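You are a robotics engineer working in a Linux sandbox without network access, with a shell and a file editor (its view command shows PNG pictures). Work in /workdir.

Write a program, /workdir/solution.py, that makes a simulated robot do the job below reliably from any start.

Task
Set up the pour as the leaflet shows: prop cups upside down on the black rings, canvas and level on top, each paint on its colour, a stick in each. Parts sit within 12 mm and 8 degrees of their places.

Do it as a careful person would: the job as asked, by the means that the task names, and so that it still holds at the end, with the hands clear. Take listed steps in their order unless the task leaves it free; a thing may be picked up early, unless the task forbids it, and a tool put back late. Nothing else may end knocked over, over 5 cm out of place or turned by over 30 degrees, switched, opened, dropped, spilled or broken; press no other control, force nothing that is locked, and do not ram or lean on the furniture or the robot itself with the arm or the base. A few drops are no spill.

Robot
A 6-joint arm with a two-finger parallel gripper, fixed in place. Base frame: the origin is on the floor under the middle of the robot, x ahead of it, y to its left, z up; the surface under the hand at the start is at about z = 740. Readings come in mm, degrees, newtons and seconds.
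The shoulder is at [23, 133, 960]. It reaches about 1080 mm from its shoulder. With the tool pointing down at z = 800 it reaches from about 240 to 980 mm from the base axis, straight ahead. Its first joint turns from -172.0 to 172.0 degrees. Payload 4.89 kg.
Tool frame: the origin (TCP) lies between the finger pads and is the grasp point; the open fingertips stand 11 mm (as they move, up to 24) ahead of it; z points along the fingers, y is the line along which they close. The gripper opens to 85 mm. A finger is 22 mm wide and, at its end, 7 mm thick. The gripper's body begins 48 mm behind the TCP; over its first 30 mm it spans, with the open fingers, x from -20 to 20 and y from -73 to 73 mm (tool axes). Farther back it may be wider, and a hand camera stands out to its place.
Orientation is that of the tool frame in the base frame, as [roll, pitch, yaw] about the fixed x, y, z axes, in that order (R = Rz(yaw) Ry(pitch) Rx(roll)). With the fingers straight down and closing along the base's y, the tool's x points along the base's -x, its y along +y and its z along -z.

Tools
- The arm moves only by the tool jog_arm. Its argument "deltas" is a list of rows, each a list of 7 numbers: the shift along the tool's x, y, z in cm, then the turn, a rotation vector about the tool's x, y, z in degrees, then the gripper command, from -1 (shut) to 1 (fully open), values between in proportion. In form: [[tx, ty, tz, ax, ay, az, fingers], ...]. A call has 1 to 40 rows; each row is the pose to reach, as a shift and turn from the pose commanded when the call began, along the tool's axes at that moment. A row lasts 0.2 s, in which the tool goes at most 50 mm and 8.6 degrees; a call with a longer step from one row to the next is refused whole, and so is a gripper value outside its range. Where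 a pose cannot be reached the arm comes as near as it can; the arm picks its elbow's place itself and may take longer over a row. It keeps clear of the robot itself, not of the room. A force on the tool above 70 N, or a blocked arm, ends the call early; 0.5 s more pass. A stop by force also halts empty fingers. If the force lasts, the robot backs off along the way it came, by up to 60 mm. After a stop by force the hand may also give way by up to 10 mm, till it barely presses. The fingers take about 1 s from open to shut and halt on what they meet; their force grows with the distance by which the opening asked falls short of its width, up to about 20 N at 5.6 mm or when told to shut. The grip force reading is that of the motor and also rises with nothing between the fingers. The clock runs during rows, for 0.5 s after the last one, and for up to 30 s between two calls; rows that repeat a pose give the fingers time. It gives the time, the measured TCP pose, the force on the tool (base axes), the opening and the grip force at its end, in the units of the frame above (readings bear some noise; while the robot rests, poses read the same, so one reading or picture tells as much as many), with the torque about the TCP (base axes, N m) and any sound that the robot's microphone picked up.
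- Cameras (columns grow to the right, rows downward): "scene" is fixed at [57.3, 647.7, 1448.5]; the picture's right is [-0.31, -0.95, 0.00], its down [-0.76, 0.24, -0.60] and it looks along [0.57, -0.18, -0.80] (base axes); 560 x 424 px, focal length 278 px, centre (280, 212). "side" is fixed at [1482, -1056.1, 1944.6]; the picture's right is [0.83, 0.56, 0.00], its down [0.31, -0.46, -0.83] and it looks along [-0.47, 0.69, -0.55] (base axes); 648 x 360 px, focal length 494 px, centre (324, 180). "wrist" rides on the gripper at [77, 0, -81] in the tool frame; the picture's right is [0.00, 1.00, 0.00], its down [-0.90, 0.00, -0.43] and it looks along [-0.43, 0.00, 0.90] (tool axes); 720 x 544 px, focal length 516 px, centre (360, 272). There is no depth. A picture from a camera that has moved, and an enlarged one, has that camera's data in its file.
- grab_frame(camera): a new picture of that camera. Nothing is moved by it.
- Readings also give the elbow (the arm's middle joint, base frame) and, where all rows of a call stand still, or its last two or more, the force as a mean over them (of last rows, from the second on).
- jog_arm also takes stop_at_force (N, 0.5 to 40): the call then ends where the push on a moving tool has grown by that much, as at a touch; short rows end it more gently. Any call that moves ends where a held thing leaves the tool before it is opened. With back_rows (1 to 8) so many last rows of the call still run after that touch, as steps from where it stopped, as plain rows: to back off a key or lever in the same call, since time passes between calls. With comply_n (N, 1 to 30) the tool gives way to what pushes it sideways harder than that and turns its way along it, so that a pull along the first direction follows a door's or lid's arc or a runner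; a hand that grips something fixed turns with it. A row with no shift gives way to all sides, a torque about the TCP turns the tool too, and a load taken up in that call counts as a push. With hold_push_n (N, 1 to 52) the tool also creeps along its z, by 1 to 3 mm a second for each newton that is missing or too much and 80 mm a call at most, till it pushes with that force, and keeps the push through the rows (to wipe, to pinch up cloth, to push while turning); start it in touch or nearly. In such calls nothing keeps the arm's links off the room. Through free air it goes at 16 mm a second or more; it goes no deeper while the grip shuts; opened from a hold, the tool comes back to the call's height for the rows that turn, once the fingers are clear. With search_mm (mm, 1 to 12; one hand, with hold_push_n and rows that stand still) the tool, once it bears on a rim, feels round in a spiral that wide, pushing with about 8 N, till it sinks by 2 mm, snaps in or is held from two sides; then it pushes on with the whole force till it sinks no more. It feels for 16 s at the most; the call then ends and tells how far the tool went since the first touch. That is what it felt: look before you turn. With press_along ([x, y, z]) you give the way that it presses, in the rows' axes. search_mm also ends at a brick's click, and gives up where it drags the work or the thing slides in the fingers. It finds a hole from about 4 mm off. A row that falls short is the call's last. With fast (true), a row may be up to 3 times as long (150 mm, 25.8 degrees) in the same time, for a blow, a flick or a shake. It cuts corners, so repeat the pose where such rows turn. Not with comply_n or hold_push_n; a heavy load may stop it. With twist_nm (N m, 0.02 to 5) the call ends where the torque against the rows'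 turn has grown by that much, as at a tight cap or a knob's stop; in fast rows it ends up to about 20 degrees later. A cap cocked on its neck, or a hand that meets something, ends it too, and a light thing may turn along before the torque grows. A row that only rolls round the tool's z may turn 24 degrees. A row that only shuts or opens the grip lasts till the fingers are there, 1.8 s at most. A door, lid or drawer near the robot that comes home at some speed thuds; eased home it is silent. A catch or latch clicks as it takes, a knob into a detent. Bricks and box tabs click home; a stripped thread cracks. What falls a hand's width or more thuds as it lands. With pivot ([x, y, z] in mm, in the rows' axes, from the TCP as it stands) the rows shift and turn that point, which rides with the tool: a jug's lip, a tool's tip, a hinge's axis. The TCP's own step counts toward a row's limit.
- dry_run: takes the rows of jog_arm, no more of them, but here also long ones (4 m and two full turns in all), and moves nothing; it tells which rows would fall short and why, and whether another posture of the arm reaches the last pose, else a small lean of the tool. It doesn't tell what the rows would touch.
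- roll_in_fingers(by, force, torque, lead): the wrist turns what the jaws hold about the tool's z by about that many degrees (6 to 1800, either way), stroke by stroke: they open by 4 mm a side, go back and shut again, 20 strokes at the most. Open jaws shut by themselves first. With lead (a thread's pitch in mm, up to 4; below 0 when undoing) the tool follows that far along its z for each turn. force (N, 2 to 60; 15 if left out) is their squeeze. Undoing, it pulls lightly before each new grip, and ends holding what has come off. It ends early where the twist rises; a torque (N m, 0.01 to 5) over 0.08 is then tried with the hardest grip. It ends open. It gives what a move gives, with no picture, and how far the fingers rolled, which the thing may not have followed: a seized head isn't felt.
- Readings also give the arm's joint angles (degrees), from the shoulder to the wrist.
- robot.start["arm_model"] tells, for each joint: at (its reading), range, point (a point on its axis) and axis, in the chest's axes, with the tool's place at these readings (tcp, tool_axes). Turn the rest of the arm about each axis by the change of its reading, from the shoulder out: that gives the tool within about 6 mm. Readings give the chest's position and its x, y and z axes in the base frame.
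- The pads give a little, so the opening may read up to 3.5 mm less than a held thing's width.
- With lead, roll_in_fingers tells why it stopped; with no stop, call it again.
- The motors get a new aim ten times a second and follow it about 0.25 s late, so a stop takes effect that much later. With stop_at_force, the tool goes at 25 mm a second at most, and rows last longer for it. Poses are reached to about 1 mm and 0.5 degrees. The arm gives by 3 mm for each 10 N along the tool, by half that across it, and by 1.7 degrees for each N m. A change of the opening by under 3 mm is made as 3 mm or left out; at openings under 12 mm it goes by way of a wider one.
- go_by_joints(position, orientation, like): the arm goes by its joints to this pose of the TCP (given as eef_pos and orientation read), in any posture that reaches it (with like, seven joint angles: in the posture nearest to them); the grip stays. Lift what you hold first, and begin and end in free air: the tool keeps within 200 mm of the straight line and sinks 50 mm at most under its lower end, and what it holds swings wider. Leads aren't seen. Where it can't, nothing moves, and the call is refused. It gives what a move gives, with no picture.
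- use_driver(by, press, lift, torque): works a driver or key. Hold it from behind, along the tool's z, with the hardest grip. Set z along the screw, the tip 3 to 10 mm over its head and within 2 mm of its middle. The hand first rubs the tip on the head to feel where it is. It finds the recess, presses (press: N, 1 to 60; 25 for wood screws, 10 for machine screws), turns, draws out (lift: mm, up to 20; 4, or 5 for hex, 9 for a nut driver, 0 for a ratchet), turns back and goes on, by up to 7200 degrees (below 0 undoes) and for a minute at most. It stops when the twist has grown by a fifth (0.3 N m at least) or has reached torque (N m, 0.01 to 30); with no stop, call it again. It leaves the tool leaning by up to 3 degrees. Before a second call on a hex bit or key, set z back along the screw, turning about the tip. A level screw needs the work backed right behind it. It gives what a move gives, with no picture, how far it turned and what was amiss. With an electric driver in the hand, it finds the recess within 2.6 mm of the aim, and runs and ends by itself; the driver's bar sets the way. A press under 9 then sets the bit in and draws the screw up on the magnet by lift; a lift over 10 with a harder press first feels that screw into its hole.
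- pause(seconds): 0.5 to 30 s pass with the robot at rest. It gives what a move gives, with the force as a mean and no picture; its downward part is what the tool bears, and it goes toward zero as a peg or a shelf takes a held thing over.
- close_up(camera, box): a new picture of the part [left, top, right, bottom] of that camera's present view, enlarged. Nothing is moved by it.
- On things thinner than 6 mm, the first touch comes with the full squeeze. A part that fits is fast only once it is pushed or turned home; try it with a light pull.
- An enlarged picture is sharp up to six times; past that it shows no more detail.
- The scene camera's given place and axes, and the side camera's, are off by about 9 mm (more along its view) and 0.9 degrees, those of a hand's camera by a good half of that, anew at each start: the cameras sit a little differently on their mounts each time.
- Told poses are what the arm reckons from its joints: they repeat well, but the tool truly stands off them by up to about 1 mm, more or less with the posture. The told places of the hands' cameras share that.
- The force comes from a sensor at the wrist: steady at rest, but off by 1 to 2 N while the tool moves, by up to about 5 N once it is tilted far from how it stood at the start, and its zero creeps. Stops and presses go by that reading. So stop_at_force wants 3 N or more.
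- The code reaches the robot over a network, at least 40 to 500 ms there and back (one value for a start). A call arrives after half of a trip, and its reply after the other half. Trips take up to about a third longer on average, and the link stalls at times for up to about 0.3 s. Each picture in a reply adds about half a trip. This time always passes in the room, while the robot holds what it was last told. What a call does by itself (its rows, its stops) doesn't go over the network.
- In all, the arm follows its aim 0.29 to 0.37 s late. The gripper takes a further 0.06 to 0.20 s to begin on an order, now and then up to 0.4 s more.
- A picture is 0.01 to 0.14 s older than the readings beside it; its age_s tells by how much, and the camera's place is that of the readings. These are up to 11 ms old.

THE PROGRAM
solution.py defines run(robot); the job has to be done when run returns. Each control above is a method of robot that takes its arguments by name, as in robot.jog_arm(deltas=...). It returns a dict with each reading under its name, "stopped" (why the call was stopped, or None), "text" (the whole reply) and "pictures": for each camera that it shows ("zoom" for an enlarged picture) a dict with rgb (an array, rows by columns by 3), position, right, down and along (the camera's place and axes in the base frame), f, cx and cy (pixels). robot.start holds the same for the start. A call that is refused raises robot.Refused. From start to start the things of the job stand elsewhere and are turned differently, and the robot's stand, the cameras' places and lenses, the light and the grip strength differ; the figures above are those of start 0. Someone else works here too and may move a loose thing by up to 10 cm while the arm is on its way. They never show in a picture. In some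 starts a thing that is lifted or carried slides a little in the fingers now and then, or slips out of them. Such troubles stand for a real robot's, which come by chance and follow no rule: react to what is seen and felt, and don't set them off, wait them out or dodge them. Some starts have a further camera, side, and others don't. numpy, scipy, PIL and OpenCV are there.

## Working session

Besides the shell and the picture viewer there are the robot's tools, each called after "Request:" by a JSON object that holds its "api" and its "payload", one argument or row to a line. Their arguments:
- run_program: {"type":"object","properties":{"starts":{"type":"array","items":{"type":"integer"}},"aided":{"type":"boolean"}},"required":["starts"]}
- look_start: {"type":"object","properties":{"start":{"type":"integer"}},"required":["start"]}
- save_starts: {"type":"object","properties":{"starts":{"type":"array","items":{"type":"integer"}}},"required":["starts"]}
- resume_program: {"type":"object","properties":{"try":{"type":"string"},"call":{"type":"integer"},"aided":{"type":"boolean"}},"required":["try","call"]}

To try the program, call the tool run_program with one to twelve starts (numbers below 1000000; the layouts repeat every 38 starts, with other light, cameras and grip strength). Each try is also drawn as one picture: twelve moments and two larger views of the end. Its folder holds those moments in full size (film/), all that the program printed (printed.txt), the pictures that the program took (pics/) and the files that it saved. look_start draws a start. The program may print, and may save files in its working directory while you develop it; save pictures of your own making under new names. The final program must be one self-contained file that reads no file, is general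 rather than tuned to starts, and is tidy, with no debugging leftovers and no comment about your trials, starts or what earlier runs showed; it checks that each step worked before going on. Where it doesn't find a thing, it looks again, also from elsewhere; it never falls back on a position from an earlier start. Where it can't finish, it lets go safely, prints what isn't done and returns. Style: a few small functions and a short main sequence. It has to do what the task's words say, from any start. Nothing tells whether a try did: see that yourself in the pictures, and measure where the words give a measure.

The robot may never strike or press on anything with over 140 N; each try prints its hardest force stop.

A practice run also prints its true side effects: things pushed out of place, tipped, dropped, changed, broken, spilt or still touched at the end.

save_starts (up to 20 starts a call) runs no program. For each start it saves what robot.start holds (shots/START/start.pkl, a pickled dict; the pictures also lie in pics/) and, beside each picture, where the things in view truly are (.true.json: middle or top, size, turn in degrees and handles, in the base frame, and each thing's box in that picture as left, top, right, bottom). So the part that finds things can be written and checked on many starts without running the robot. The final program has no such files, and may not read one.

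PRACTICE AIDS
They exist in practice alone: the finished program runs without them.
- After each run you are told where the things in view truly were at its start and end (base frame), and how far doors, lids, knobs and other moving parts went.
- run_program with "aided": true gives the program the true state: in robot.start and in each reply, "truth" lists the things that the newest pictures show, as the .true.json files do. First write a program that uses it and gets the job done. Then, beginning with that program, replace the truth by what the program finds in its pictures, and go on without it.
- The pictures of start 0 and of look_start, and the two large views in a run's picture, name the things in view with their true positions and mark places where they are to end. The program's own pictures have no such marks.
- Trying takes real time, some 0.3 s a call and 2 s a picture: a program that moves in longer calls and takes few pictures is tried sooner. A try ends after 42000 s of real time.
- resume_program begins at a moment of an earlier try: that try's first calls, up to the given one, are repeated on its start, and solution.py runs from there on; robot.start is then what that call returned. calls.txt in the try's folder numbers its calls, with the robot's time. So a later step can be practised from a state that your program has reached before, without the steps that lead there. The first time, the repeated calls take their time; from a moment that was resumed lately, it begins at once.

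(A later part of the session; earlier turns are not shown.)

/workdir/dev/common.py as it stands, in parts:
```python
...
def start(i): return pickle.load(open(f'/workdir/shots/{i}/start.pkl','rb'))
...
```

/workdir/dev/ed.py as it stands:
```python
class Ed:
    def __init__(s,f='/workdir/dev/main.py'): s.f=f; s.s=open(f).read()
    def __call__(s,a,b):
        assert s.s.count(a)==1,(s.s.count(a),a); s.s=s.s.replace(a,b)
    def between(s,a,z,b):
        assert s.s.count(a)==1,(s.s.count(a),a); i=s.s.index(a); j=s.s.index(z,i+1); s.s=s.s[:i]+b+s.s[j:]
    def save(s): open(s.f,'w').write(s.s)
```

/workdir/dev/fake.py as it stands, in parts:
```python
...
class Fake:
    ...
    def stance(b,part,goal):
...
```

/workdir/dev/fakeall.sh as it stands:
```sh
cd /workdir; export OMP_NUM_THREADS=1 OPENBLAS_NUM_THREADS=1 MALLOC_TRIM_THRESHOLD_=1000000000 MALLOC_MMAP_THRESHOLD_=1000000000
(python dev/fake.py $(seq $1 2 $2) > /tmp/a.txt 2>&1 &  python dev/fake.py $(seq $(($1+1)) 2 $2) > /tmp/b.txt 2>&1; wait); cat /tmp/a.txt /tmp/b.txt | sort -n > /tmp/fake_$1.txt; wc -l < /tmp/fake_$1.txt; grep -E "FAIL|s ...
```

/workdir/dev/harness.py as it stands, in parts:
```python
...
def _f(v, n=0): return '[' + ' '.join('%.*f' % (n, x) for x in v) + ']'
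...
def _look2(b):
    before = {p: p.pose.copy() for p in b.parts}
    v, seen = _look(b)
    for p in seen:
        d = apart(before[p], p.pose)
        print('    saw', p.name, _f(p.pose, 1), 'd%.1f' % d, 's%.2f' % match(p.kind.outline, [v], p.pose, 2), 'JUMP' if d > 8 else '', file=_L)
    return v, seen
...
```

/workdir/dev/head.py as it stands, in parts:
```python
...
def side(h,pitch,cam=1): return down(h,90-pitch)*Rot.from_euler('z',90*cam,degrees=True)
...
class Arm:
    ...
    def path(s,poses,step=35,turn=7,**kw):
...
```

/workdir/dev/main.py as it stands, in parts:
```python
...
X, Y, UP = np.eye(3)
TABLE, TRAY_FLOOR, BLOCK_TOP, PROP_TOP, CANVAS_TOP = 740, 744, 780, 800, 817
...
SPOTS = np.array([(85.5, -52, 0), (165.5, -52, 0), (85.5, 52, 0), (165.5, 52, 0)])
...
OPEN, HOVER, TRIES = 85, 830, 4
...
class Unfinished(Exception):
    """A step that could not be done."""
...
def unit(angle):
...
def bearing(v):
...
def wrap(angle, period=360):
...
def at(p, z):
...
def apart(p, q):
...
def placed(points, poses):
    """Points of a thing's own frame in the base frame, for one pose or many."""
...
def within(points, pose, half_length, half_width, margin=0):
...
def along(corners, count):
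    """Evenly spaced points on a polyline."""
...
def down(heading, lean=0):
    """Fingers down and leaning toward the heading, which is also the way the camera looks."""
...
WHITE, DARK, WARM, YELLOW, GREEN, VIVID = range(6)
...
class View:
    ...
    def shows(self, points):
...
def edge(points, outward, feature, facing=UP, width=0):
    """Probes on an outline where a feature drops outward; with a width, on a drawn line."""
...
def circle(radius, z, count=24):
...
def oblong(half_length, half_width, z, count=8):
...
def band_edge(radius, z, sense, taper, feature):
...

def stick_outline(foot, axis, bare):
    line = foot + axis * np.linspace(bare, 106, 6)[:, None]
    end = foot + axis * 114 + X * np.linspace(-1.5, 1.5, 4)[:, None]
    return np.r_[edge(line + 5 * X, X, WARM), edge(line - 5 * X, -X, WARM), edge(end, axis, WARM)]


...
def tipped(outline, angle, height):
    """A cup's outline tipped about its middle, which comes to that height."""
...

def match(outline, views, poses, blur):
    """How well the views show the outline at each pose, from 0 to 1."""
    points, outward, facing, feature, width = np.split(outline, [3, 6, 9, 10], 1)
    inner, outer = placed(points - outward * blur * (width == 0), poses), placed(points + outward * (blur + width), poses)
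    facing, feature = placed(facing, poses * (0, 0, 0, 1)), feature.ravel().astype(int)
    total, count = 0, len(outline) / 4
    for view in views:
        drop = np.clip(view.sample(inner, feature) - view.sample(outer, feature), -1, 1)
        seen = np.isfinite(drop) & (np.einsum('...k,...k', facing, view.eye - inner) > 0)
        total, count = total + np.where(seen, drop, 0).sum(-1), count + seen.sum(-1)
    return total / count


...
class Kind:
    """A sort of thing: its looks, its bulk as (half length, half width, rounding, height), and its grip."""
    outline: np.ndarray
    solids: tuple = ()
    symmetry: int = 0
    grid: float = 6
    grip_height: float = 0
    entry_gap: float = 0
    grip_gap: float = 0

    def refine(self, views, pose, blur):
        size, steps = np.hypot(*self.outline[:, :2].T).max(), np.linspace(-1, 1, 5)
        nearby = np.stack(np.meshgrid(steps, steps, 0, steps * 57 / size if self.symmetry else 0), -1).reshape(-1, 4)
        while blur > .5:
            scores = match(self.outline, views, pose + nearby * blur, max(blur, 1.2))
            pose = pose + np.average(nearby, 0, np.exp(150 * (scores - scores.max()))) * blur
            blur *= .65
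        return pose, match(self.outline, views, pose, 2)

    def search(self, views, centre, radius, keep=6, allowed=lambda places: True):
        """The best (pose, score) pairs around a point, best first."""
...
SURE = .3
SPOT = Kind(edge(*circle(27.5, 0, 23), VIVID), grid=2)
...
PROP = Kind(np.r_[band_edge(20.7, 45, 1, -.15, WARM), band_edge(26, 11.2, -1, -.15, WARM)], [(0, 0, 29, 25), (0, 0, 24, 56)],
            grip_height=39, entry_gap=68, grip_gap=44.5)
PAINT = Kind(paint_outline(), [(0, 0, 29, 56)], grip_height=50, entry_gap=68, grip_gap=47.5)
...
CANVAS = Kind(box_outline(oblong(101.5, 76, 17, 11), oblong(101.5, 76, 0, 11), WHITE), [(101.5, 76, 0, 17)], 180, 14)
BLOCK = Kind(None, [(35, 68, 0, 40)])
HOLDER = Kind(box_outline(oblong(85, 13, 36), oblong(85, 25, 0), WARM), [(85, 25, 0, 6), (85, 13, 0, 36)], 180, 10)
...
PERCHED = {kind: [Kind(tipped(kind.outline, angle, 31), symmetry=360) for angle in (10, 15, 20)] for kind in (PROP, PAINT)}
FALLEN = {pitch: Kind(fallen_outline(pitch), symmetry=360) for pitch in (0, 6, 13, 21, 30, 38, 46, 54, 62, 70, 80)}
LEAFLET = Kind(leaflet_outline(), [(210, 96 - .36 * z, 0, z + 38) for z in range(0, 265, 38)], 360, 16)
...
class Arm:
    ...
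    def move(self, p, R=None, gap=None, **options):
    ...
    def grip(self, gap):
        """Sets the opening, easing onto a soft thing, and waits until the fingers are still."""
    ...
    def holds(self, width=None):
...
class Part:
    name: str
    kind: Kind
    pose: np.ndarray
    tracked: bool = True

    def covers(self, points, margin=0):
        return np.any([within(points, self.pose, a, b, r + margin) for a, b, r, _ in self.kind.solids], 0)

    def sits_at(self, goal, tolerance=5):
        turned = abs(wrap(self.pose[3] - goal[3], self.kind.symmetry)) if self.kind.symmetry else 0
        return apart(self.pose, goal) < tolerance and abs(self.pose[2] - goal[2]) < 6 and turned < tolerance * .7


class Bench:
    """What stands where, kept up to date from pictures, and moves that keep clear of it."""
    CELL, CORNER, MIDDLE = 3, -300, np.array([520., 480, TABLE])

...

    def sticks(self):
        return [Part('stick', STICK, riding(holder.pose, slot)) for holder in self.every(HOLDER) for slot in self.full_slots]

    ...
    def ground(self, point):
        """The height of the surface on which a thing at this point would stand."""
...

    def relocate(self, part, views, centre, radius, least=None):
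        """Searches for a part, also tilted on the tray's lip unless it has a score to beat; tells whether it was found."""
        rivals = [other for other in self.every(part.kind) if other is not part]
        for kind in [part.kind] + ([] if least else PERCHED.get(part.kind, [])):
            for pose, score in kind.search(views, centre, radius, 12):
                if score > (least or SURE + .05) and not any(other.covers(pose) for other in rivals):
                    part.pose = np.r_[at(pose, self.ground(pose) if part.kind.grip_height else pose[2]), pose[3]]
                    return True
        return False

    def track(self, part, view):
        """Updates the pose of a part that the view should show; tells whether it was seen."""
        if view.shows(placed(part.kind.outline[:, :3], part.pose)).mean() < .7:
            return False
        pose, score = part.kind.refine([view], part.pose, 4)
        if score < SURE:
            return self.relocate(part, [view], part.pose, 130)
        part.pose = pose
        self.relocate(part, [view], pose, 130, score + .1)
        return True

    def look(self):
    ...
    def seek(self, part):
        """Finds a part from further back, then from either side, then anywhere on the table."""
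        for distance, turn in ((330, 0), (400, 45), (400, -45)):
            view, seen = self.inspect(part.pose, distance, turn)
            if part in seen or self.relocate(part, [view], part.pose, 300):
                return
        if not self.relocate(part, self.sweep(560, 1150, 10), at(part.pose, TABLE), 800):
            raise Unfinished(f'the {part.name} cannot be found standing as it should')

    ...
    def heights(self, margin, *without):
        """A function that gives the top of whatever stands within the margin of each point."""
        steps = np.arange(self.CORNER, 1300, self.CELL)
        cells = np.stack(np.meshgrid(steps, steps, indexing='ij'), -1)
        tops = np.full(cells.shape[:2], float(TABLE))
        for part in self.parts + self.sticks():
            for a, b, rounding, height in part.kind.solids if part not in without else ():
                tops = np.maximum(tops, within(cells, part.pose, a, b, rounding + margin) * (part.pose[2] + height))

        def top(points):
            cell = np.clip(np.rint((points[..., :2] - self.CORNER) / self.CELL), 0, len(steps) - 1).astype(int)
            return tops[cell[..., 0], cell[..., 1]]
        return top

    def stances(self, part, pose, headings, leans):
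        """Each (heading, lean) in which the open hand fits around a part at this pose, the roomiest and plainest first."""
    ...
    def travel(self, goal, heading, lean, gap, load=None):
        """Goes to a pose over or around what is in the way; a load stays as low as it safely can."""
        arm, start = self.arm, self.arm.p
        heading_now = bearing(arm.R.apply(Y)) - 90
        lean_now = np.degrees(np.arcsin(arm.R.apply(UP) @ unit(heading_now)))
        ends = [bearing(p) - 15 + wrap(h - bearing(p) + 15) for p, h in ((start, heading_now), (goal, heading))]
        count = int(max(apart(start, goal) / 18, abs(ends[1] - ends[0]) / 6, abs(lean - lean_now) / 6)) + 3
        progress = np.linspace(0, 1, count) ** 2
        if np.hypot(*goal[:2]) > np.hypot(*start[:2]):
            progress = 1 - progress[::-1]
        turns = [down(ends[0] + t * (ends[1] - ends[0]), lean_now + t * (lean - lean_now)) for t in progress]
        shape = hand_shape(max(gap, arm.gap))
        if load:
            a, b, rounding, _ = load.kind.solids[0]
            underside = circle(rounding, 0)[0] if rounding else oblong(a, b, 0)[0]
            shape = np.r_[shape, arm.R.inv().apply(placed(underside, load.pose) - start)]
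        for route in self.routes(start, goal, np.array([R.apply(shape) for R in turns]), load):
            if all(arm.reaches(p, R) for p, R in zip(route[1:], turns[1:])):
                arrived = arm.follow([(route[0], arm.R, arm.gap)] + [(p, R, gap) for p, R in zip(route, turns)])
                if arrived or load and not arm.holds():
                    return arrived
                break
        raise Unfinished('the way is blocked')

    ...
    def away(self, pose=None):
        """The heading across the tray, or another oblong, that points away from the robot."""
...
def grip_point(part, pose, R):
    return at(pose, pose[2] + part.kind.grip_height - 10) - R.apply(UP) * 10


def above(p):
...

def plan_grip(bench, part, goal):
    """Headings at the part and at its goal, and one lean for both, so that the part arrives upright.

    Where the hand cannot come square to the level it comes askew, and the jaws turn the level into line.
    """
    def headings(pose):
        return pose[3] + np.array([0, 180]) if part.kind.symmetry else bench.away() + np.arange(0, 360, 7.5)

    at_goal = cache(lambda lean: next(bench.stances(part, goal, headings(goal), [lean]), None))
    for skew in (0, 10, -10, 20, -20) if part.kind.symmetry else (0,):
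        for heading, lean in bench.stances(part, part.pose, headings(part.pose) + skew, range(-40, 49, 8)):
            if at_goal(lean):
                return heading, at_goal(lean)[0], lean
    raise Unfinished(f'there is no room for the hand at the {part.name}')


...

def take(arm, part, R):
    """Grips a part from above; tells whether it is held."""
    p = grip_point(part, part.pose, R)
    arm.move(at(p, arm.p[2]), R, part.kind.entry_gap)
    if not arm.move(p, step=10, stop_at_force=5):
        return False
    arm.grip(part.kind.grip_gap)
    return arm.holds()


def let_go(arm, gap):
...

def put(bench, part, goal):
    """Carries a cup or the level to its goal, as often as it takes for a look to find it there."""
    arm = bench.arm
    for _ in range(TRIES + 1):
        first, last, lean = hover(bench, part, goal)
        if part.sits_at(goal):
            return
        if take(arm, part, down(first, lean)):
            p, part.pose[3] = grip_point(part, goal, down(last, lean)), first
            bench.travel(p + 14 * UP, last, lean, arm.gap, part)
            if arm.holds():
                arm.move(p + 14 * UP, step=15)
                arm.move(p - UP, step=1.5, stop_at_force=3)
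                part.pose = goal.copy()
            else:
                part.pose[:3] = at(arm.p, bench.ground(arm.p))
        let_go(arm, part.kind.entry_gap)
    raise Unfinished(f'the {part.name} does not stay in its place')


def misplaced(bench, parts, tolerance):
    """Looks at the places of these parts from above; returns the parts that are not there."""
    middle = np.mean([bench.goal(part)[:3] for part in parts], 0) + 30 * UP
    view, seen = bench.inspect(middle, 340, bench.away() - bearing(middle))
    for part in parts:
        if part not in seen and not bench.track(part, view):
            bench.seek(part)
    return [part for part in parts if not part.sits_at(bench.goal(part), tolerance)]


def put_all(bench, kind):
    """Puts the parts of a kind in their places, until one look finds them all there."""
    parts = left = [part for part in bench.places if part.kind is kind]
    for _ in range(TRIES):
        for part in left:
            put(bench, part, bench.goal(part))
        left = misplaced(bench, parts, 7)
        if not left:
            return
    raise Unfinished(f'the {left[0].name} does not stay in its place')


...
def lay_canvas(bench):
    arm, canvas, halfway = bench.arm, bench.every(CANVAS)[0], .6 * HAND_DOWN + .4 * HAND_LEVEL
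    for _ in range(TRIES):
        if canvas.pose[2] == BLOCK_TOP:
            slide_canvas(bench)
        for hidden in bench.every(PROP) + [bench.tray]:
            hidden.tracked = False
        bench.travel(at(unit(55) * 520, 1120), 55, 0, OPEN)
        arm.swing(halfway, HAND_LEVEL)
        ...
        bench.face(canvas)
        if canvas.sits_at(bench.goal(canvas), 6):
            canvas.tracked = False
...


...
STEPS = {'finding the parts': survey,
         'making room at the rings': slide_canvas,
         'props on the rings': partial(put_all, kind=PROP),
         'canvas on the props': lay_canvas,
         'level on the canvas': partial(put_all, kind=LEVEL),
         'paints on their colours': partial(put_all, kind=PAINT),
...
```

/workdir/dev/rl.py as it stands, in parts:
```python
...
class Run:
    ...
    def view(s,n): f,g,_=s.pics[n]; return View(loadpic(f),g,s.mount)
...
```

View /tmp/t.png

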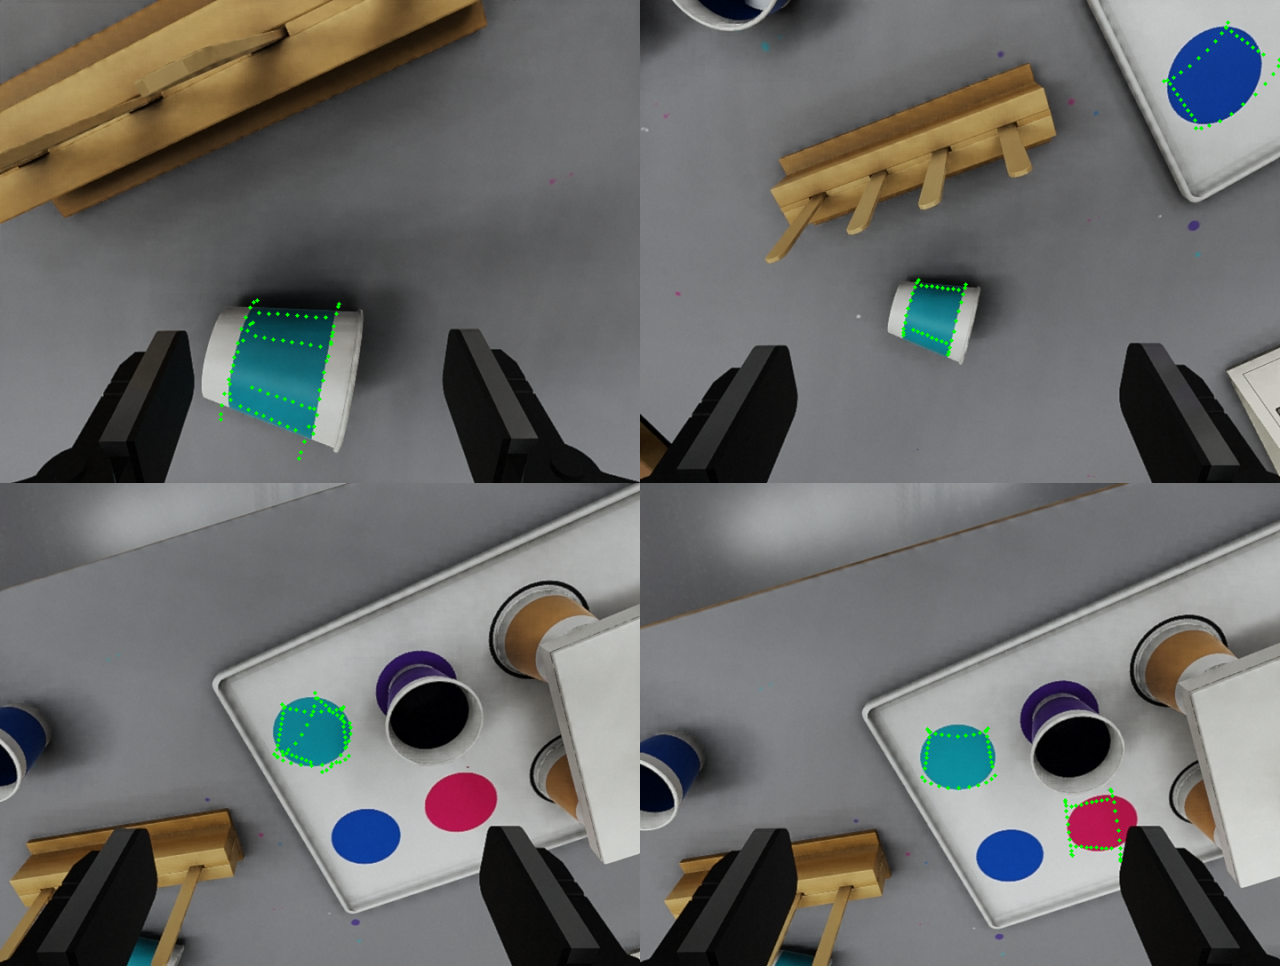

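```bash
cd /workdir; cp dev/main.py dev/main_v033.py; python - <<'E'
import sys; sys.path.insert(0,'dev')
from ed import Ed
rep=Ed()
rep('''def stick_outline(foot''','''def prop_outline():
    return np.r_[band_edge(20.7, 45, 1, -.15, WARM), band_edge(26, 11.2, -1, -.15, WARM)]


def stick_outline(foot''')
rep('''def match(outline, views''','''def toppled_outline(low_radius, high_radius, feature, angle):
    """The edges and flanks of a cup's band, with the cup on its side."""
    taper, flank = (high_radius - low_radius) / 34, along([(0, low_radius - 2, 15), (0, high_radius - 2, 41)], 8)
    return tipped(np.r_[band_edge(low_radius, 11.2, -1, taper, feature), band_edge(high_radius, 45, 1, taper, feature),
                        edge(flank, Y, feature, -X, 3), edge(flank * (1, -1, 1), -Y, feature, -X, 3)], angle, 23.5)


def match(outline, views''')
rep('''def prop_outline():
    return np.r_[band_edge(20.7, 45, 1, -.15, WARM), band_edge(26, 11.2, -1, -.15, WARM)]


''','')
rep('''    grip_gap: float = 0

''','''    grip_gap: float = 0
    slant: float = 0

''')
rep('''FALLEN = {pitch''','''TOPPLED = {kind: Kind(outline, [(30, 28, 0, 56)], 360, grip_height=34, entry_gap=68, grip_gap=44.5, slant=slant)
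           for kind, outline, slant in ((PROP, toppled_outline(26, 20.7, WARM, 99), 92), (PAINT, toppled_outline(20.7, 26, VIVID, 81), 81))}
FALLEN = {pitch''')
rep('''    tracked: bool = True

    def covers(self, points, margin=0):
        return np.any([within(points, self.pose, a, b, r + margin) for a, b, r, _ in self.kind.solids], 0)

    def sits_at(self, goal, tolerance=5):
        turned = abs(wrap(self.pose[3] - goal[3], self.kind.symmetry)) if self.kind.symmetry else 0
''','''    tracked: bool = True
    toppled: bool = False

    @property
    def form(self):
        return TOPPLED[self.kind] if self.toppled else self.kind

    def covers(self, points, margin=0):
        return np.any([within(points, self.pose, a, b, r + margin) for a, b, r, _ in self.form.solids], 0)

    def sits_at(self, goal, tolerance=5):
        turned = abs(wrap(self.pose[3] - goal[3], self.form.symmetry)) if self.form.symmetry else 0
''')
rep('''    def sticks(self):''','''    def in_place(self, part, tolerance):
        return not part.toppled and part.sits_at(self.goal(part), tolerance)

    def sticks(self):''')
rep.between('    def relocate(self, part','    def track(self','''    def bare_spot_behind(self, view, point):
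        behind = view.eye + (point - view.eye) * (TRAY_FLOOR - view.eye[2]) / (point[2] - view.eye[2])
        return any(apart(behind, spot) < 22 and match(SPOT.outline, [view], np.r_[spot, 0], 2) > .55
                   for spot in placed(SPOTS, self.tray.pose))

    def look_alike(self, part, views, pose):
        """Whether something else may pass for the part at this pose: the tray's rim, a bare spot or another thing."""
        if part.kind is CANVAS:
            return abs(wrap(pose[3] - part.pose[3], 180)) > 45
        return (part.kind is PAINT and any(self.bare_spot_behind(view, pose[:3] + 35 * UP) for view in views)
                or any(other.covers(pose) for other in self.parts if other is not part and other.kind in (part.kind, HOLDER, BLOCK)))

    def relocate(self, part, views, centre, radius, least=None):
        """Searches for a part, a cup also tilted or toppled unless it has a score to beat; tells whether it was found."""
        forms = [part.form] if least or part.kind not in TOPPLED else [part.kind, *PERCHED[part.kind], TOPPLED[part.kind]]
        for form in forms:
            for pose, score in form.search(views, centre, radius, 12):
                if score > (least or SURE + .05) and not self.look_alike(part, views, pose):
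                    part.pose = np.r_[at(pose, self.ground(pose) if part.kind.grip_height else pose[2]), pose[3]]
                    part.toppled = form.slant > 0
                    return True
        return False

''')
rep('''        if view.shows(placed(part.kind.outline[:, :3], part.pose)).mean() < .7:
            return False
        pose, score = part.kind.refine''','''        if view.shows(placed(part.form.outline[:, :3], part.pose)).mean() < .7:
            return False
        pose, score = part.form.refine''')
rep("cannot be found standing as it should","cannot be found")
rep("in part.kind.solids if part not in without","in part.form.solids if part not in without")
rep('''            a, b, rounding, _ = load.kind.solids[0]
            underside = circle(rounding, 0)[0] if rounding else oblong(a, b, 0)[0]
            shape = np.r_[shape, arm.R.inv().apply(placed(underside, load.pose) - start)]
''','''            a, b, rounding, height = load.form.solids[0]
            underside = oblong(a, b, 0)[0] if a else circle(rounding, 0)[0]
            shape = np.r_[shape, arm.R.inv().apply(placed(np.r_[underside, underside + height * UP], load.pose) - start)]
''')
rep("pose[2] + part.kind.grip_height - 10)","pose[2] + part.form.grip_height - 10)")
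rep.between('def plan_grip(','def take(arm','''def plan_grip(bench, part):
    """The hand's (heading, lean) at the part and at its place, such that the part arrives upright.

    Where the hand cannot come square to an oblong thing it comes askew, and the jaws turn the thing into line.
    """
    def headings(kind, pose):
        return pose[3] + np.array([0, 180]) if kind.symmetry else bench.away() + np.arange(0, 360, 7.5)

    goal = bench.goal(part)
    at_goal = cache(lambda lean: next(bench.stances(part, goal, headings(part.kind, goal), [lean]), None))
    for skew in (0, 10, -10, 20, -20) if part.form.symmetry else (0,):
        for heading, lean in bench.stances(part, part.pose, headings(part.form, part.pose) + skew, range(-40, 49, 8)):
            upright = lean + part.form.slant * np.sign(unit(heading) @ unit(part.pose[3]))
            if abs(upright) <= 52 and at_goal(upright):
                return (heading, lean), at_goal(upright)
    raise Unfinished(f'there is no room for the hand at the {part.name}')


def hover(bench, part):
    """Brings the open hand over a part until a last look finds all as planned; returns the plan for the grip."""
    for _ in range(TRIES + 1):
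        form, expected = part.form, {other: other.pose.copy() for other in bench.parts}
        (heading, lean), last = plan_grip(bench, part)
        p = above(grip_point(part, part.pose, down(heading, lean)))
        bench.travel(p, heading, lean / 2 if part.toppled else lean, max(form.entry_gap, 60))
        bench.arm.move(p)
        seen = bench.look()[1]
        if part not in seen:
            bench.seek(part)
        elif part.form is form and all(other.sits_at(expected[other]) for other in seen):
            return (heading + (wrap(part.pose[3] - expected[part][3], 180) if form.symmetry else 0), lean), last
    raise Unfinished(f'the {part.name} cannot be approached')


''')
rep("arm.grip(part.kind.grip_gap)","arm.grip(part.form.grip_gap)")
rep.between('def put(bench','def misplaced','''def put(bench, part):
    """Carries a cup or the level to its place, as often as it takes for a look to find it there."""
    arm = bench.arm
    for _ in range(TRIES + 2):
        first, last = hover(bench, part)
        if bench.in_place(part, 5):
            return
        if take(arm, part, down(*first)):
            p, part.pose[3] = grip_point(part, bench.goal(part), down(*last)), first[0]
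            bench.travel(p + 14 * UP, *last, arm.gap, part)
            if arm.holds():
                arm.move(p + 14 * UP, step=15)
                arm.move(p - UP, step=1.5, stop_at_force=3)
                part.pose = bench.goal(part)
            else:
                part.pose[:3] = at(arm.p, bench.ground(arm.p))
            part.toppled = False
        let_go(arm, part.kind.entry_gap)
    raise Unfinished(f'the {part.name} does not stay in its place')


''')
rep("if not part.sits_at(bench.goal(part), tolerance)]","if not bench.in_place(part, tolerance)]")
rep("put(bench, part, bench.goal(part))","put(bench, part)")
rep("if canvas.sits_at(bench.goal(canvas), 6):","if bench.in_place(canvas, 7):")
rep.save()
E
grep -n "plan_grip\|hover\|put(" dev/fake.py dev/harness.py | head; sed -i 's/match(p.kind.outline/match(p.form.outline/; s/print(.    saw., p.name, /print("    saw", p.name + (" TOPPLED" if p.toppled else ""), /' dev/harness.py; grep -n "saw" dev/harness.py
cat > dev/topple.py <<'E'


# ---- topple injection: lays some cups on their side, somewhere along their way
_put = put
_trng = None
def put(bench, part):
    global _trng
    arm = bench.arm
    if _trng is None: _trng = np.random.default_rng(int(abs(arm.robot.start['eef_pos'][0]) * 10) + SEED)
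    g = _trng
    if part.kind in TOPPLED and not hasattr(part, 'done') and g.random() < TOPPLE[part.name]:
        part.done = True
        hover(bench, part)
        H = bench.away() + np.arange(0, 360, 7.5)
        for _ in range(40):
            t = g.uniform(0, 1); q = part.pose * (1 - t) + bench.goal(part) * t + np.r_[g.uniform(-30, 30, 2), 0, 0]
            q[2] = bench.ground(q) + 6
            if any(o.covers(q, 50) for o in bench.parts if o is not part and o is not bench.tray): continue
            l1, l2 = ((32, -40), (-32, 40))[g.integers(2)]
            a = next(bench.stances(part, part.pose, H, [l1]), None); b = next(bench.stances(part, q, [g.uniform(0, 360)], [l2]), None)
            if a and b:
                try:
                    p = above(grip_point(part, part.pose, down(*a))); bench.travel(p, *a, 68)
                    if take(arm, part, down(*a)):
                        p = grip_point(part, q, down(*b)) - (10 if part.kind is PAINT else 0) * UP
                        bench.travel(p + 14 * UP, *b, arm.gap, part); arm.move(p, step=3, stop_at_force=3)
                        part.pose[:3] = at(arm.p, bench.ground(arm.p))
                        print('  TOPPLE', part.name, _f(q), 'top toward %.0f' % (b[0] + (0 if l2 < 0 else 180)), file=_L)
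                except Unfinished as e:
                    print('  inject failed', e, file=_L); arm.move(arm.p - 30 * UP, step=3, stop_at_force=3)
                let_go(arm, 68)
                break
        try: _put(bench, part); print('  RESULT ok', part.name, file=_L)
        except Unfinished as e: print('  RESULT', e, file=_L); raise
    else: _put(bench, part)
_pg = plan_grip
def plan_grip(bench, part):
    o = _pg(bench, part)
    if part.toppled: print('  PLAN toppled', _f(part.pose), _f(o[0]), _f(o[1]), file=_L)
    return o
del STEPS['a stick in each paint'], STEPS['last look']
E
(cat dev/main.py dev/harness.py dev/topple.py; echo "SEED=1; TOPPLE={'prop cup':.5,'paint cup':.75}") > solution.py; python -c "import solution"; rm -f log.txt; timeout 100 python dev/fake.py 0 4 7
```

```text
dev/fake.py:61:    st=M.plan_grip; jw=M.jaws; tr=Bench.travel; hi=[]
dev/fake.py:68:    M.plan_grip=stance; M.jaws=jaws; t0=time.time(); o=io.StringIO()
dev/fake.py:70:    M.plan_grip=st; M.jaws=jw; o=o.getvalue().strip()
32:        print("    saw", p.name + (" TOPPLED" if p.toppled else ""), _f(p.pose, 1), 'd%.1f' % d, 's%.2f' % match(p.form.outline, [v], p.pose, 2), 'JUMP' if d > 8 else '', file=_L)Traceback (most recent call last):
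  File "/workdir/dev/fake.py", line 74, in <module>
    for i in map(int,sys.argv[1:]): one(i)
                                    ~~~^^^
  File "/workdir/dev/fake.py", line 69, in one
    with contextlib.redirect_stdout(o): M.run(r)
                                        ~~~~~^^^
  File "/workdir/dev/main.py", line 1025, in run
    step(bench)
    ~~~~^^^^^^^
  File "/workdir/dev/main.py", line 780, in put_all
    put(bench, part)
    ~~~^^^^^^^^^^^^^
  File "/workdir/dev/main.py", line 748, in put
    first, last = hover(bench, part)
                  ~~~~~^^^^^^^^^^^^^
  File "/workdir/dev/main.py", line 717, in hover
    (heading, lean), last = plan_grip(bench, part)
                            ~~~~~~~~~^^^^^^^^^^^^^
TypeError: one.<locals>.stance() missing 1 required positional argument: 'goal'
```

```bash
cd /workdir; cat dev/fake.py
```

```text
import sys,pickle,time,traceback,io,contextlib,os; sys.path.insert(0,'/workdir/dev')
import numpy as np, main as M
from main import *
from base import Kin
from common import truth,start
np.set_printoptions(precision=0,suppress=True,linewidth=200)
K6=[0,1,3,4,5,6]
LAY=pickle.load(open('/workdir/dev/layouts.pkl','rb'))
K={'tray':TRAY,'canvas':CANVAS,'prop cup':PROP,'paint cup':PAINT,'level':LEVEL,'stick holder':HOLDER,'leaflet':LEAFLET,'block':BLOCK}
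def ring(n,p):
    a,b,r,_=K[n].solids[0]
    return placed(circle(r,0,48)[0] if r else oblong(a,b,0,30)[0],p)
def clear(n,p,P,gap):
    return not any(Part(m,K[m],q).covers(ring(n,p),gap).any() or Part(n,K[n],p).covers(ring(m,q),gap).any() for m,q in P)
def layout(i):
    if i<38: return [(n,p.copy()) for n,p in LAY[i]]
    g=np.random.default_rng(i); gap=float(os.environ.get('GAP',18))
    while True:
        B=LAY[int(g.integers(38))]; tray=B[0][1]+np.r_[g.uniform(-15,15,2),0,g.uniform(-3,3)]; P=[('tray',tray)]
        for k in (1,12,11,10,2,3,4,5,6,7,8,9):
            for _ in range(200):
                O=LAY[int(g.integers(38))]; n,p=O[k]; p=p+np.r_[tray[:2]-O[0][1][:2]+g.uniform(-15,15,2),0,g.uniform(-4,4)]
                if n=='canvas':
                    if clear('block',p,P,22): P+=[(n,p),('block',p-(0,0,40,0))]; break
                elif clear(n,p,P,{'leaflet':30,'level':25}.get(n,gap)) and clear(n,p,[q for q in P if q[0]=='leaflet'],34) and (n=='leaflet' or np.hypot(*p[:2])<{'prop cup':1070,'paint cup':1095}.get(n,1000)): P.append((n,p)); break
            else: break
        else: return P
class Fake:
    class Refused(Exception): pass
    def __init__(s,i):
        s.start=start(i%38); s.k=Kin(s.start); s.q=np.array(s.start['joint angles'])[K6]; s.gap=85; s.notes=[]; s.rows=0; s.spare=np.full(6,999.)
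    def reply(s):
        p,R,_,_=s.k.fk(s.q); g=s.gap
        if g<1: g=17 if abs(R[2,2])<.5 else 10 if p[2]>850 and s.stick else 18
        return dict(eef_pos=p,orientation=Rotation.from_matrix(R).as_euler('xyz',degrees=True),stopped=None,finger_gap=g,grasp_force=5)
    stick=False
    def jog_arm(s,deltas,**kw):
        p0,R0,_,_=s.k.fk(s.q); last=np.zeros(7); assert len(deltas)<=40
        for d in np.array(deltas):
            assert np.linalg.norm(d[:3]-last[:3])<5 and (Rotation.from_rotvec(last[3:6],degrees=True).inv()*Rotation.from_rotvec(d[3:6],degrees=True)).magnitude()<np.radians(8.6); last=d
            p=p0+R0@d[:3]*10; R=R0@Rotation.from_rotvec(d[3:6],degrees=True).as_matrix(); q=s.k.ik(p,R,s.q); s.gap=(d[6]+1)*42.5; s.rows+=1
            if q is None or (q<s.k.range[:,0]).any() or (q>s.k.range[:,1]).any():
                s.notes.append(('short',[f.name for f in traceback.extract_stack()[-5:-2]],p,q)); break
            s.spare=np.minimum(s.spare,np.minimum(q-s.k.range[:,0],s.k.range[:,1]-q)); s.q=q
        return s.reply()
    def dry_run(s,deltas): return dict(text='ok')
    def pause(s,seconds): return s.reply()
    def go_by_joints(s,position,orientation,like): s.q=np.array(like)[K6]; return s.reply()
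def one(i):
    r=Fake(i); L=[]; B=[]
    def survey(b):
        B.append(b); b.sweep(560,1150,10)
        b.parts=[Part(n,K[n],p,n not in('block','leaflet')) for n,p in layout(i)]
        b.tray=b.parts[0]
        for turn in (80,-80):
            h=b.away()+turn; b.travel(at(b.tray.pose[:3]-unit(h)*110,1060),h,0,OPEN)
        M.mean_hue=lambda *a:np.random.uniform(0,360); np.random.seed(i); assign_places(b,[])
    STEPS['finding the parts']=survey; Bench.photo=lambda s:None; Bench.track=lambda *a:True
    def search(k,v,c,*a): r.stick=True; return [(c.copy(),1)]
    Kind.search=search
    st=M.plan_grip; jw=M.jaws; tr=Bench.travel; hi=[]
    def stance(b,part,goal):
        h,h2,l=st(b,part,goal)
        if abs(l)>24 and not part.sits_at(goal): L.append('%s:%d>%d/%d'%(part.name[:3],wrap(h-bearing(part.pose)),wrap(h2-bearing(goal)),l))
        return h,h2,l
    sk=[]
    def jaws(b,pose,off,skew,*a): sk.append(skew); return jw(b,pose,off,skew,*a)
    M.plan_grip=stance; M.jaws=jaws; t0=time.time(); o=io.StringIO()
    with contextlib.redirect_stdout(o): M.run(r)
    M.plan_grip=st; M.jaws=jw; o=o.getvalue().strip()
    print(i,'ok' if 'set up' in o else 'FAIL '+o.split('. Not done: ')[0][16:]+' @'+o.split('Not done: ')[1].split(';')[0],'%.0fs'%(time.time()-t0),'skew',sk[-1:],' '.join(dict.fromkeys(L)),r.notes[:1] or '',flush=True)
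    return B[0]
if __name__=='__main__':
    for i in map(int,sys.argv[1:]): one(i)
```

```bash
cd /workdir; python - <<'E'
import sys; sys.path.insert(0,'dev')
from ed import Ed
rep=Ed('/workdir/dev/fake.py')
rep('''    def stance(b,part,goal):
        h,h2,l=st(b,part,goal)
''','''    def stance(b,part):
        o=st(b,part); (h,l),(h2,_)=o; goal=b.goal(part)
''')
rep("        return h,h2,l\n","        return o\n")
rep("    M.plan_grip=stance;",'''    pt=M.put; g=np.random.default_rng(i); T=[]
    def put(b,part):
        if os.environ.get('TOP') and part.kind in TOPPLED:
            old=part.pose.copy()
            for _ in range(99):
                t=g.uniform(0,1); q=old*(1-t)+b.goal(part)*t+np.r_[g.uniform(-50,50,2),0,0]; q[2]=b.ground(q); q[3]=g.uniform(0,360)
                if not any(o.covers(q,36) for o in b.parts if o is not part and o is not b.tray): break
            part.pose,part.toppled=q,True
            try: pt(b,part); T.append('+'); return
            except Unfinished as e:
                T.append('[%s r%d y%d %s]'%(part.name[:3],np.hypot(*q[:2]),wrap(q[3]-bearing(q)),str(e)[:16])); part.pose,part.toppled=old,False
                b.arm.move(at(b.arm.p,900),gap=68)
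        pt(b,part)
    M.put=put
    M.plan_grip=stance;''')
rep("M.plan_grip=st; M.jaws=jw;","M.plan_grip=st; M.jaws=jw; M.put=pt; L=T or L; L=[''.join(L)] if T else L;")
rep.save()
E
timeout 200 python dev/fake.py 0 4; time TOP=1 bash dev/fakeall.sh 0 15; cat /tmp/fake_0.txt | cut -c1-260
```

```text
0 ok 20s skew [0]  
4 ok 19s skew [0] lev:115>87/-40 
16
0 ok 23s skew [0] ++++++++ 
1 ok 23s skew [0] +[pro r918 y75 there is no room]+[pro r945 y25 there is no room]+++[pai r932 y-12 there is no room] 
2 ok 15s skew [0] ++++++++ 
3 ok 22s skew [0] +[pro r785 y-13 there is no room]+++[pai r738 y109 there is no room]+[pai r738 y17 there is no room] 
4 ok 18s skew [0] ++++[pai r843 y-153 there is no room]+++ 
5 ok 19s skew [0] +[pro r874 y28 there is no room]++++++ 
6 ok 16s skew [0] [pro r581 y66 there is no room]+++++++ 
7 ok 16s skew [0] ++++++++ 
8 ok 16s skew [15] ++++++++ 
9 ok 24s skew [0] +[pro r785 y-82 there is no room][pro r838 y-28 there is no room]++[pai r926 y-24 there is no room]++ 
10 ok 16s skew [0] +++[pro r940 y-64 there is no room]++++ 
11 ok 19s skew [0] +[pro r871 y-20 there is no room]++++++ 
12 ok 18s skew [0] ++++++++ 
13 ok 15s skew [0] ++++++++ 
14 ok 19s skew [0] +++[pro r874 y45 there is no room]++++ 
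15 ok 19s skew [5] ++++[pai r764 y-71 there is no room][pai r796 y62 there is no room]++ 
real	2m36.513s
user	4m55.326s
sys	0m0.307s
```

```bash
cd /workdir; (cat dev/main.py dev/harness.py dev/topple.py; echo "SEED=1; TOPPLE={'prop cup':.5,'paint cup':.75}") > solution.py; python -c "import solution"; rm -f log.txt
```

```text
(no output)
```

Request:
{"api": "run_program", "payload": {
  "starts": [0,1,2,4,5,7],
  "aided": true
}}

```text
start 0: the program ran to its end; ended at 850 s after 370 calls; force stops 0; side effects: none; picture: runs/034_start0/film.png
truly, at the start (base frame, mm): marked pouring tray middle [480.0, 392.0, 746.0], turned -53.0 degrees; empty prop cup middle [352.0, 653.0, 768.0], turned -44.0 degrees; empty prop cup middle [269.0, 738.0, 768.0], turned -51.0 degrees; empty prop cup middle [441.0, 739.0, 768.0], turned -45.0 degrees; empty prop cup middle [407.0, 865.0, 768.0], turned -79.0 degrees; oblong blank canvas middle [248.0, 564.0, 788.0], turned -44.0 degrees; pocket level middle [652.0, 511.0, 754.0], turned 111.0 degrees; pink banded cup middle [930.0, 258.0, 768.0], turned -115.0 degrees; short stir stick middle [765.0, 282.0, 803.0], turned -45.0 degrees; blue banded cup middle [770.0, -38.0, 768.0], turned 178.0 degrees; short stir stick middle [793.0, 253.0, 803.0], turned -45.0 degrees; purple banded cup middle [849.0, 317.0, 768.0], turned -25.0 degrees; short stir stick middle [819.0, 227.0, 803.0], turned 135.0 degrees; teal banded cup middle [797.0, 124.0, 768.0], turned 148.0 degrees; short stir stick middle [847.0, 199.0, 803.0], turned 135.0 degrees; stick holder middle [806.0, 240.0, 758.0], turned -45.0 degrees
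truly, at the end (base frame, mm): marked pouring tray middle [480.0, 392.0, 746.0], turned -53.0 degrees; empty prop cup middle [336.0, 491.0, 772.0], turned 31.0 degrees; empty prop cup middle [428.0, 558.0, 772.0], turned -10.0 degrees; empty prop cup middle [437.0, 360.0, 772.0], turned 22.0 degrees; empty prop cup middle [527.0, 426.0, 772.0], turned -101.0 degrees; oblong blank canvas middle [431.0, 460.0, 809.0], turned -53.0 degrees; pocket level middle [432.0, 460.0, 831.0], turned 127.0 degrees; pink banded cup middle [574.0, 355.0, 772.0], turned 7.0 degrees; short stir stick middle [765.0, 282.0, 803.0], turned -45.0 degrees; blue banded cup middle [620.0, 291.0, 772.0], turned -32.0 degrees; purple banded cup middle [489.0, 291.0, 772.0], turned -27.0 degrees; teal banded cup middle [539.0, 227.0, 772.0], turned -176.0 degrees
The pour is set up.

start 1: the program ran to its end; ended at 898 s after 381 calls; force stops 0; side effects: none; picture: runs/034_start1/film.png
truly, at the start (base frame, mm): marked pouring tray middle [470.0, 551.0, 746.0], turned -51.0 degrees; empty prop cup middle [509.0, 799.0, 768.0], turned -35.0 degrees; empty prop cup middle [252.0, 894.0, 768.0], turned -35.0 degrees; empty prop cup middle [335.0, 822.0, 768.0], turned -37.0 degrees; empty prop cup middle [330.0, 961.0, 768.0], turned -19.0 degrees; oblong blank canvas middle [227.0, 727.0, 788.0], turned -53.0 degrees; pocket level middle [630.0, 315.0, 754.0], turned -164.0 degrees; pink banded cup middle [764.0, 280.0, 768.0], turned -15.0 degrees; short stir stick middle [781.0, 397.0, 803.0], turned -49.0 degrees; blue banded cup middle [766.0, 547.0, 768.0], turned 171.0 degrees; short stir stick middle [807.0, 367.0, 803.0], turned -49.0 degrees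; purple banded cup middle [963.0, 447.0, 768.0], turned 27.0 degrees; short stir stick middle [831.0, 339.0, 803.0], turned 131.0 degrees; teal banded cup middle [776.0, 171.0, 768.0], turned -45.0 degrees; short stir stick middle [857.0, 309.0, 803.0], turned 131.0 degrees; canvas rest block middle [227.0, 727.0, 760.0], turned -53.0 degrees
truly, at the end (base frame, mm): marked pouring tray middle [469.0, 550.0, 746.0], turned -52.0 degrees; empty prop cup middle [424.0, 517.0, 772.0], turned -44.0 degrees; empty prop cup middle [410.0, 717.0, 772.0], turned -49.0 degrees; empty prop cup middle [319.0, 648.0, 772.0], turned 13.0 degrees; empty prop cup middle [514.0, 589.0, 772.0], turned -33.0 degrees; oblong blank canvas middle [417.0, 617.0, 809.0], turned -51.0 degrees; pocket level middle [415.0, 618.0, 831.0], turned -51.0 degrees; pink banded cup middle [563.0, 517.0, 772.0], turned -47.0 degrees; short stir stick middle [781.0, 397.0, 803.0], turned -49.0 degrees; blue banded cup middle [711.0, 645.0, 763.0], turned 162.0 degrees; short stir stick middle [807.0, 367.0, 803.0], turned -49.0 degrees; purple banded cup middle [481.0, 451.0, 772.0], turned -176.0 degrees; short stir stick middle [831.0, 339.0, 803.0], turned 131.0 degrees; teal banded cup middle [531.0, 388.0, 772.0], turned 7.0 degrees; short stir stick middle [857.0, 309.0, 803.0], turned 131.0 degrees; stick holder middle [819.0, 353.0, 758.0], turned -49.0 degrees
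Stopped because there is no room for the hand at the paint cup. Not done: paints on their colours.

start 2: the program ran to its end; ended at 969 s after 450 calls; force stops 0; side effects: pour prop3 broken; picture: runs/034_start2/film.png
truly, at the start (base frame, mm): marked pouring tray middle [464.0, 410.0, 746.0], turned -45.0 degrees; empty prop cup middle [476.0, 652.0, 768.0], turned -39.0 degrees; empty prop cup middle [268.0, 715.0, 768.0], turned -43.0 degrees; empty prop cup middle [432.0, 753.0, 768.0], turned -33.0 degrees; empty prop cup middle [338.0, 660.0, 768.0], turned -61.0 degrees; oblong blank canvas middle [209.0, 566.0, 788.0], turned -62.0 degrees; pocket level middle [627.0, 519.0, 754.0], turned -79.0 degrees; pink banded cup middle [714.0, 155.0, 768.0], turned 111.0 degrees; short stir stick middle [799.0, 284.0, 803.0], turned -46.0 degrees; blue banded cup middle [579.0, 114.0, 768.0], turned -109.0 degrees; short stir stick middle [827.0, 255.0, 803.0], turned -46.0 degrees; purple banded cup middle [764.0, 391.0, 768.0], turned -52.0 degrees; short stir stick middle [853.0, 229.0, 803.0], turned 134.0 degrees; teal banded cup middle [926.0, 358.0, 768.0], turned 16.0 degrees; short stir stick middle [880.0, 200.0, 803.0], turned 134.0 degrees; canvas rest block middle [209.0, 566.0, 760.0], turned -62.0 degrees
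truly, at the end (base frame, mm): marked pouring tray middle [463.0, 410.0, 746.0], turned -45.0 degrees; empty prop cup middle [421.0, 372.0, 772.0], turned -67.0 degrees; empty prop cup middle [385.0, 568.0, 772.0], turned -36.0 degrees; empty prop cup middle [502.0, 453.0, 772.0], turned -49.0 degrees; empty prop cup middle [305.0, 488.0, 772.0], turned -9.0 degrees; oblong blank canvas middle [406.0, 469.0, 809.0], turned -44.0 degrees; pocket level middle [404.0, 470.0, 831.0], turned -45.0 degrees; pink banded cup middle [561.0, 389.0, 772.0], turned -127.0 degrees; short stir stick middle [799.0, 284.0, 803.0], turned -46.0 degrees; blue banded cup middle [600.0, 137.0, 762.0], turned -59.0 degrees; short stir stick middle [827.0, 255.0, 803.0], turned -46.0 degrees; purple banded cup middle [488.0, 314.0, 772.0], turned -21.0 degrees; short stir stick middle [853.0, 229.0, 803.0], turned 134.0 degrees; teal banded cup middle [544.0, 258.0, 772.0], turned 89.0 degrees; short stir stick middle [880.0, 200.0, 803.0], turned 134.0 degrees; stick holder middle [840.0, 242.0, 758.0], turned -46.0 degrees
Stopped because the paint cup does not stay in its place. Not done: paints on their colours.

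start 4: the program ran to its end; ended at 892 s after 347 calls; force stops 0; side effects: none; picture: runs/034_start4/film.png
truly, at the start (base frame, mm): marked pouring tray middle [513.0, 402.0, 746.0], turned -47.0 degrees; empty prop cup middle [476.0, 692.0, 768.0], turned -36.0 degrees; empty prop cup middle [346.0, 686.0, 768.0], turned -21.0 degrees; empty prop cup middle [419.0, 753.0, 768.0], turned -66.0 degrees; empty prop cup middle [362.0, 867.0, 768.0], turned -80.0 degrees; oblong blank canvas middle [261.0, 567.0, 788.0], turned -46.0 degrees; pocket level middle [883.0, 326.0, 754.0], turned -44.0 degrees; pink banded cup middle [761.0, 177.0, 768.0], turned -98.0 degrees; short stir stick middle [812.0, 291.0, 803.0], turned -43.0 degrees; blue banded cup middle [776.0, 444.0, 768.0], turned -41.0 degrees; purple banded cup middle [808.0, 14.0, 768.0], turned -52.0 degrees; teal banded cup middle [941.0, 364.0, 768.0], turned 150.0 degrees
truly, at the end (base frame, mm): marked pouring tray middle [513.0, 402.0, 746.0], turned -47.0 degrees; empty prop cup middle [440.0, 563.0, 772.0], turned -123.0 degrees; empty prop cup middle [357.0, 485.0, 772.0], turned 50.0 degrees; empty prop cup middle [469.0, 362.0, 772.0], turned 160.0 degrees; empty prop cup middle [555.0, 442.0, 772.0], turned -102.0 degrees; oblong blank canvas middle [457.0, 462.0, 809.0], turned -46.0 degrees; pocket level middle [454.0, 463.0, 831.0], turned -47.0 degrees; pink banded cup middle [607.0, 375.0, 772.0], turned 82.0 degrees; blue banded cup middle [665.0, 318.0, 772.0], turned -79.0 degrees; purple banded cup middle [535.0, 306.0, 772.0], turned -24.0 degrees; teal banded cup middle [590.0, 246.0, 772.0], turned 118.0 degrees; short stir stick middle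 [898.0, 212.0, 803.0], turned 137.0 degrees
The pour is set up.

start 5: the program ran to its end; ended at 700 s after 289 calls; force stops 0; side effects: none; picture: runs/034_start5/film.png
truly, at the start (base frame, mm): marked pouring tray middle [430.0, 435.0, 746.0], turned -45.0 degrees; empty prop cup middle [439.0, 716.0, 768.0], turned -77.0 degrees; empty prop cup middle [270.0, 734.0, 768.0], turned -79.0 degrees; empty prop cup middle [359.0, 765.0, 768.0], turned -53.0 degrees; empty prop cup middle [386.0, 864.0, 768.0], turned -21.0 degrees; oblong blank canvas middle [189.0, 594.0, 788.0], turned -42.0 degrees; pocket level middle [617.0, 529.0, 754.0], turned 72.0 degrees; pink banded cup middle [670.0, 97.0, 768.0], turned 122.0 degrees; short stir stick middle [745.0, 261.0, 803.0], turned -39.0 degrees; blue banded cup middle [591.0, 160.0, 768.0], turned 164.0 degrees; short stir stick middle [776.0, 236.0, 803.0], turned -39.0 degrees; purple banded cup middle [698.0, 189.0, 768.0], turned -120.0 degrees; short stir stick middle [804.0, 213.0, 803.0], turned 141.0 degrees; teal banded cup middle [775.0, 57.0, 768.0], turned 148.0 degrees; short stir stick middle [835.0, 187.0, 803.0], turned 141.0 degrees; stick holder middle [790.0, 224.0, 758.0], turned -39.0 degrees
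truly, at the end (base frame, mm): marked pouring tray middle [430.0, 435.0, 746.0], turned -45.0 degrees; empty prop cup middle [351.0, 594.0, 772.0], turned -77.0 degrees; empty prop cup middle [271.0, 514.0, 772.0], turned -20.0 degrees; empty prop cup middle [388.0, 397.0, 772.0], turned -60.0 degrees; empty prop cup middle [468.0, 477.0, 772.0], turned -26.0 degrees; oblong blank canvas middle [373.0, 496.0, 809.0], turned -45.0 degrees; pocket level middle [371.0, 496.0, 831.0], turned 135.0 degrees; pink banded cup middle [670.0, 97.0, 768.0], turned 122.0 degrees; short stir stick middle [745.0, 261.0, 803.0], turned -39.0 degrees; blue banded cup middle [591.0, 160.0, 768.0], turned 164.0 degrees; short stir stick middle [776.0, 236.0, 803.0], turned -39.0 degrees; purple banded cup middle [453.0, 340.0, 772.0], turned -100.0 degrees; teal banded cup middle [754.0, 101.0, 763.0], turned 94.0 degrees; short stir stick middle [835.0, 187.0, 803.0], turned 141.0 degrees; stick holder middle [790.0, 224.0, 758.0], turned -39.0 degrees
Stopped because the paint cup does not stay in its place. Not done: paints on their colours.

start 7: the program ran to its end; ended at 358 s after 122 calls; force stops 0; side effects: none; picture: runs/034_start7/film.png
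truly, at the start (base frame, mm): marked pouring tray middle [566.0, 506.0, 746.0], turned -47.0 degrees; empty prop cup middle [402.0, 716.0, 768.0], turned -57.0 degrees; empty prop cup middle [333.0, 781.0, 768.0], turned -48.0 degrees; empty prop cup middle [473.0, 820.0, 768.0], turned -18.0 degrees; empty prop cup middle [392.0, 891.0, 768.0], turned -35.0 degrees; oblong blank canvas middle [260.0, 658.0, 788.0], turned -35.0 degrees; pocket level middle [640.0, 661.0, 754.0], turned 128.0 degrees; pink banded cup middle [782.0, 124.0, 768.0], turned -1.0 degrees; blue banded cup middle [899.0, 90.0, 768.0], turned 14.0 degrees; purple banded cup middle [692.0, 222.0, 768.0], turned 120.0 degrees; teal banded cup middle [977.0, 370.0, 768.0], turned -49.0 degrees
truly, at the end (base frame, mm): marked pouring tray middle [566.0, 506.0, 746.0], turned -47.0 degrees; empty prop cup middle [408.0, 591.0, 772.0], turned -29.0 degrees; empty prop cup middle [453.0, 710.0, 770.0], turned -142.0 degrees; empty prop cup middle [473.0, 820.0, 768.0], turned -18.0 degrees; empty prop cup middle [392.0, 891.0, 768.0], turned -35.0 degrees; oblong blank canvas middle [241.0, 671.0, 788.0], turned -35.0 degrees; pocket level middle [640.0, 661.0, 754.0], turned 128.0 degrees; pink banded cup middle [782.0, 124.0, 768.0], turned -1.0 degrees; short stir stick middle [840.0, 351.0, 803.0], turned -39.0 degrees; blue banded cup middle [899.0, 90.0, 768.0], turned 14.0 degrees; short stir stick middle [872.0, 326.0, 803.0], turned -39.0 degrees; purple banded cup middle [692.0, 222.0, 768.0], turned 120.0 degrees; short stir stick middle [900.0, 303.0, 803.0], turned 141.0 degrees; teal banded cup middle [977.0, 370.0, 768.0], turned -49.0 degrees; short stir stick middle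 [932.0, 278.0, 803.0], turned 141.0 degrees
Stopped because the prop cup cannot be approached. Not done: props on the rings; canvas on the props; level on the canvas; paints on their colours.
```

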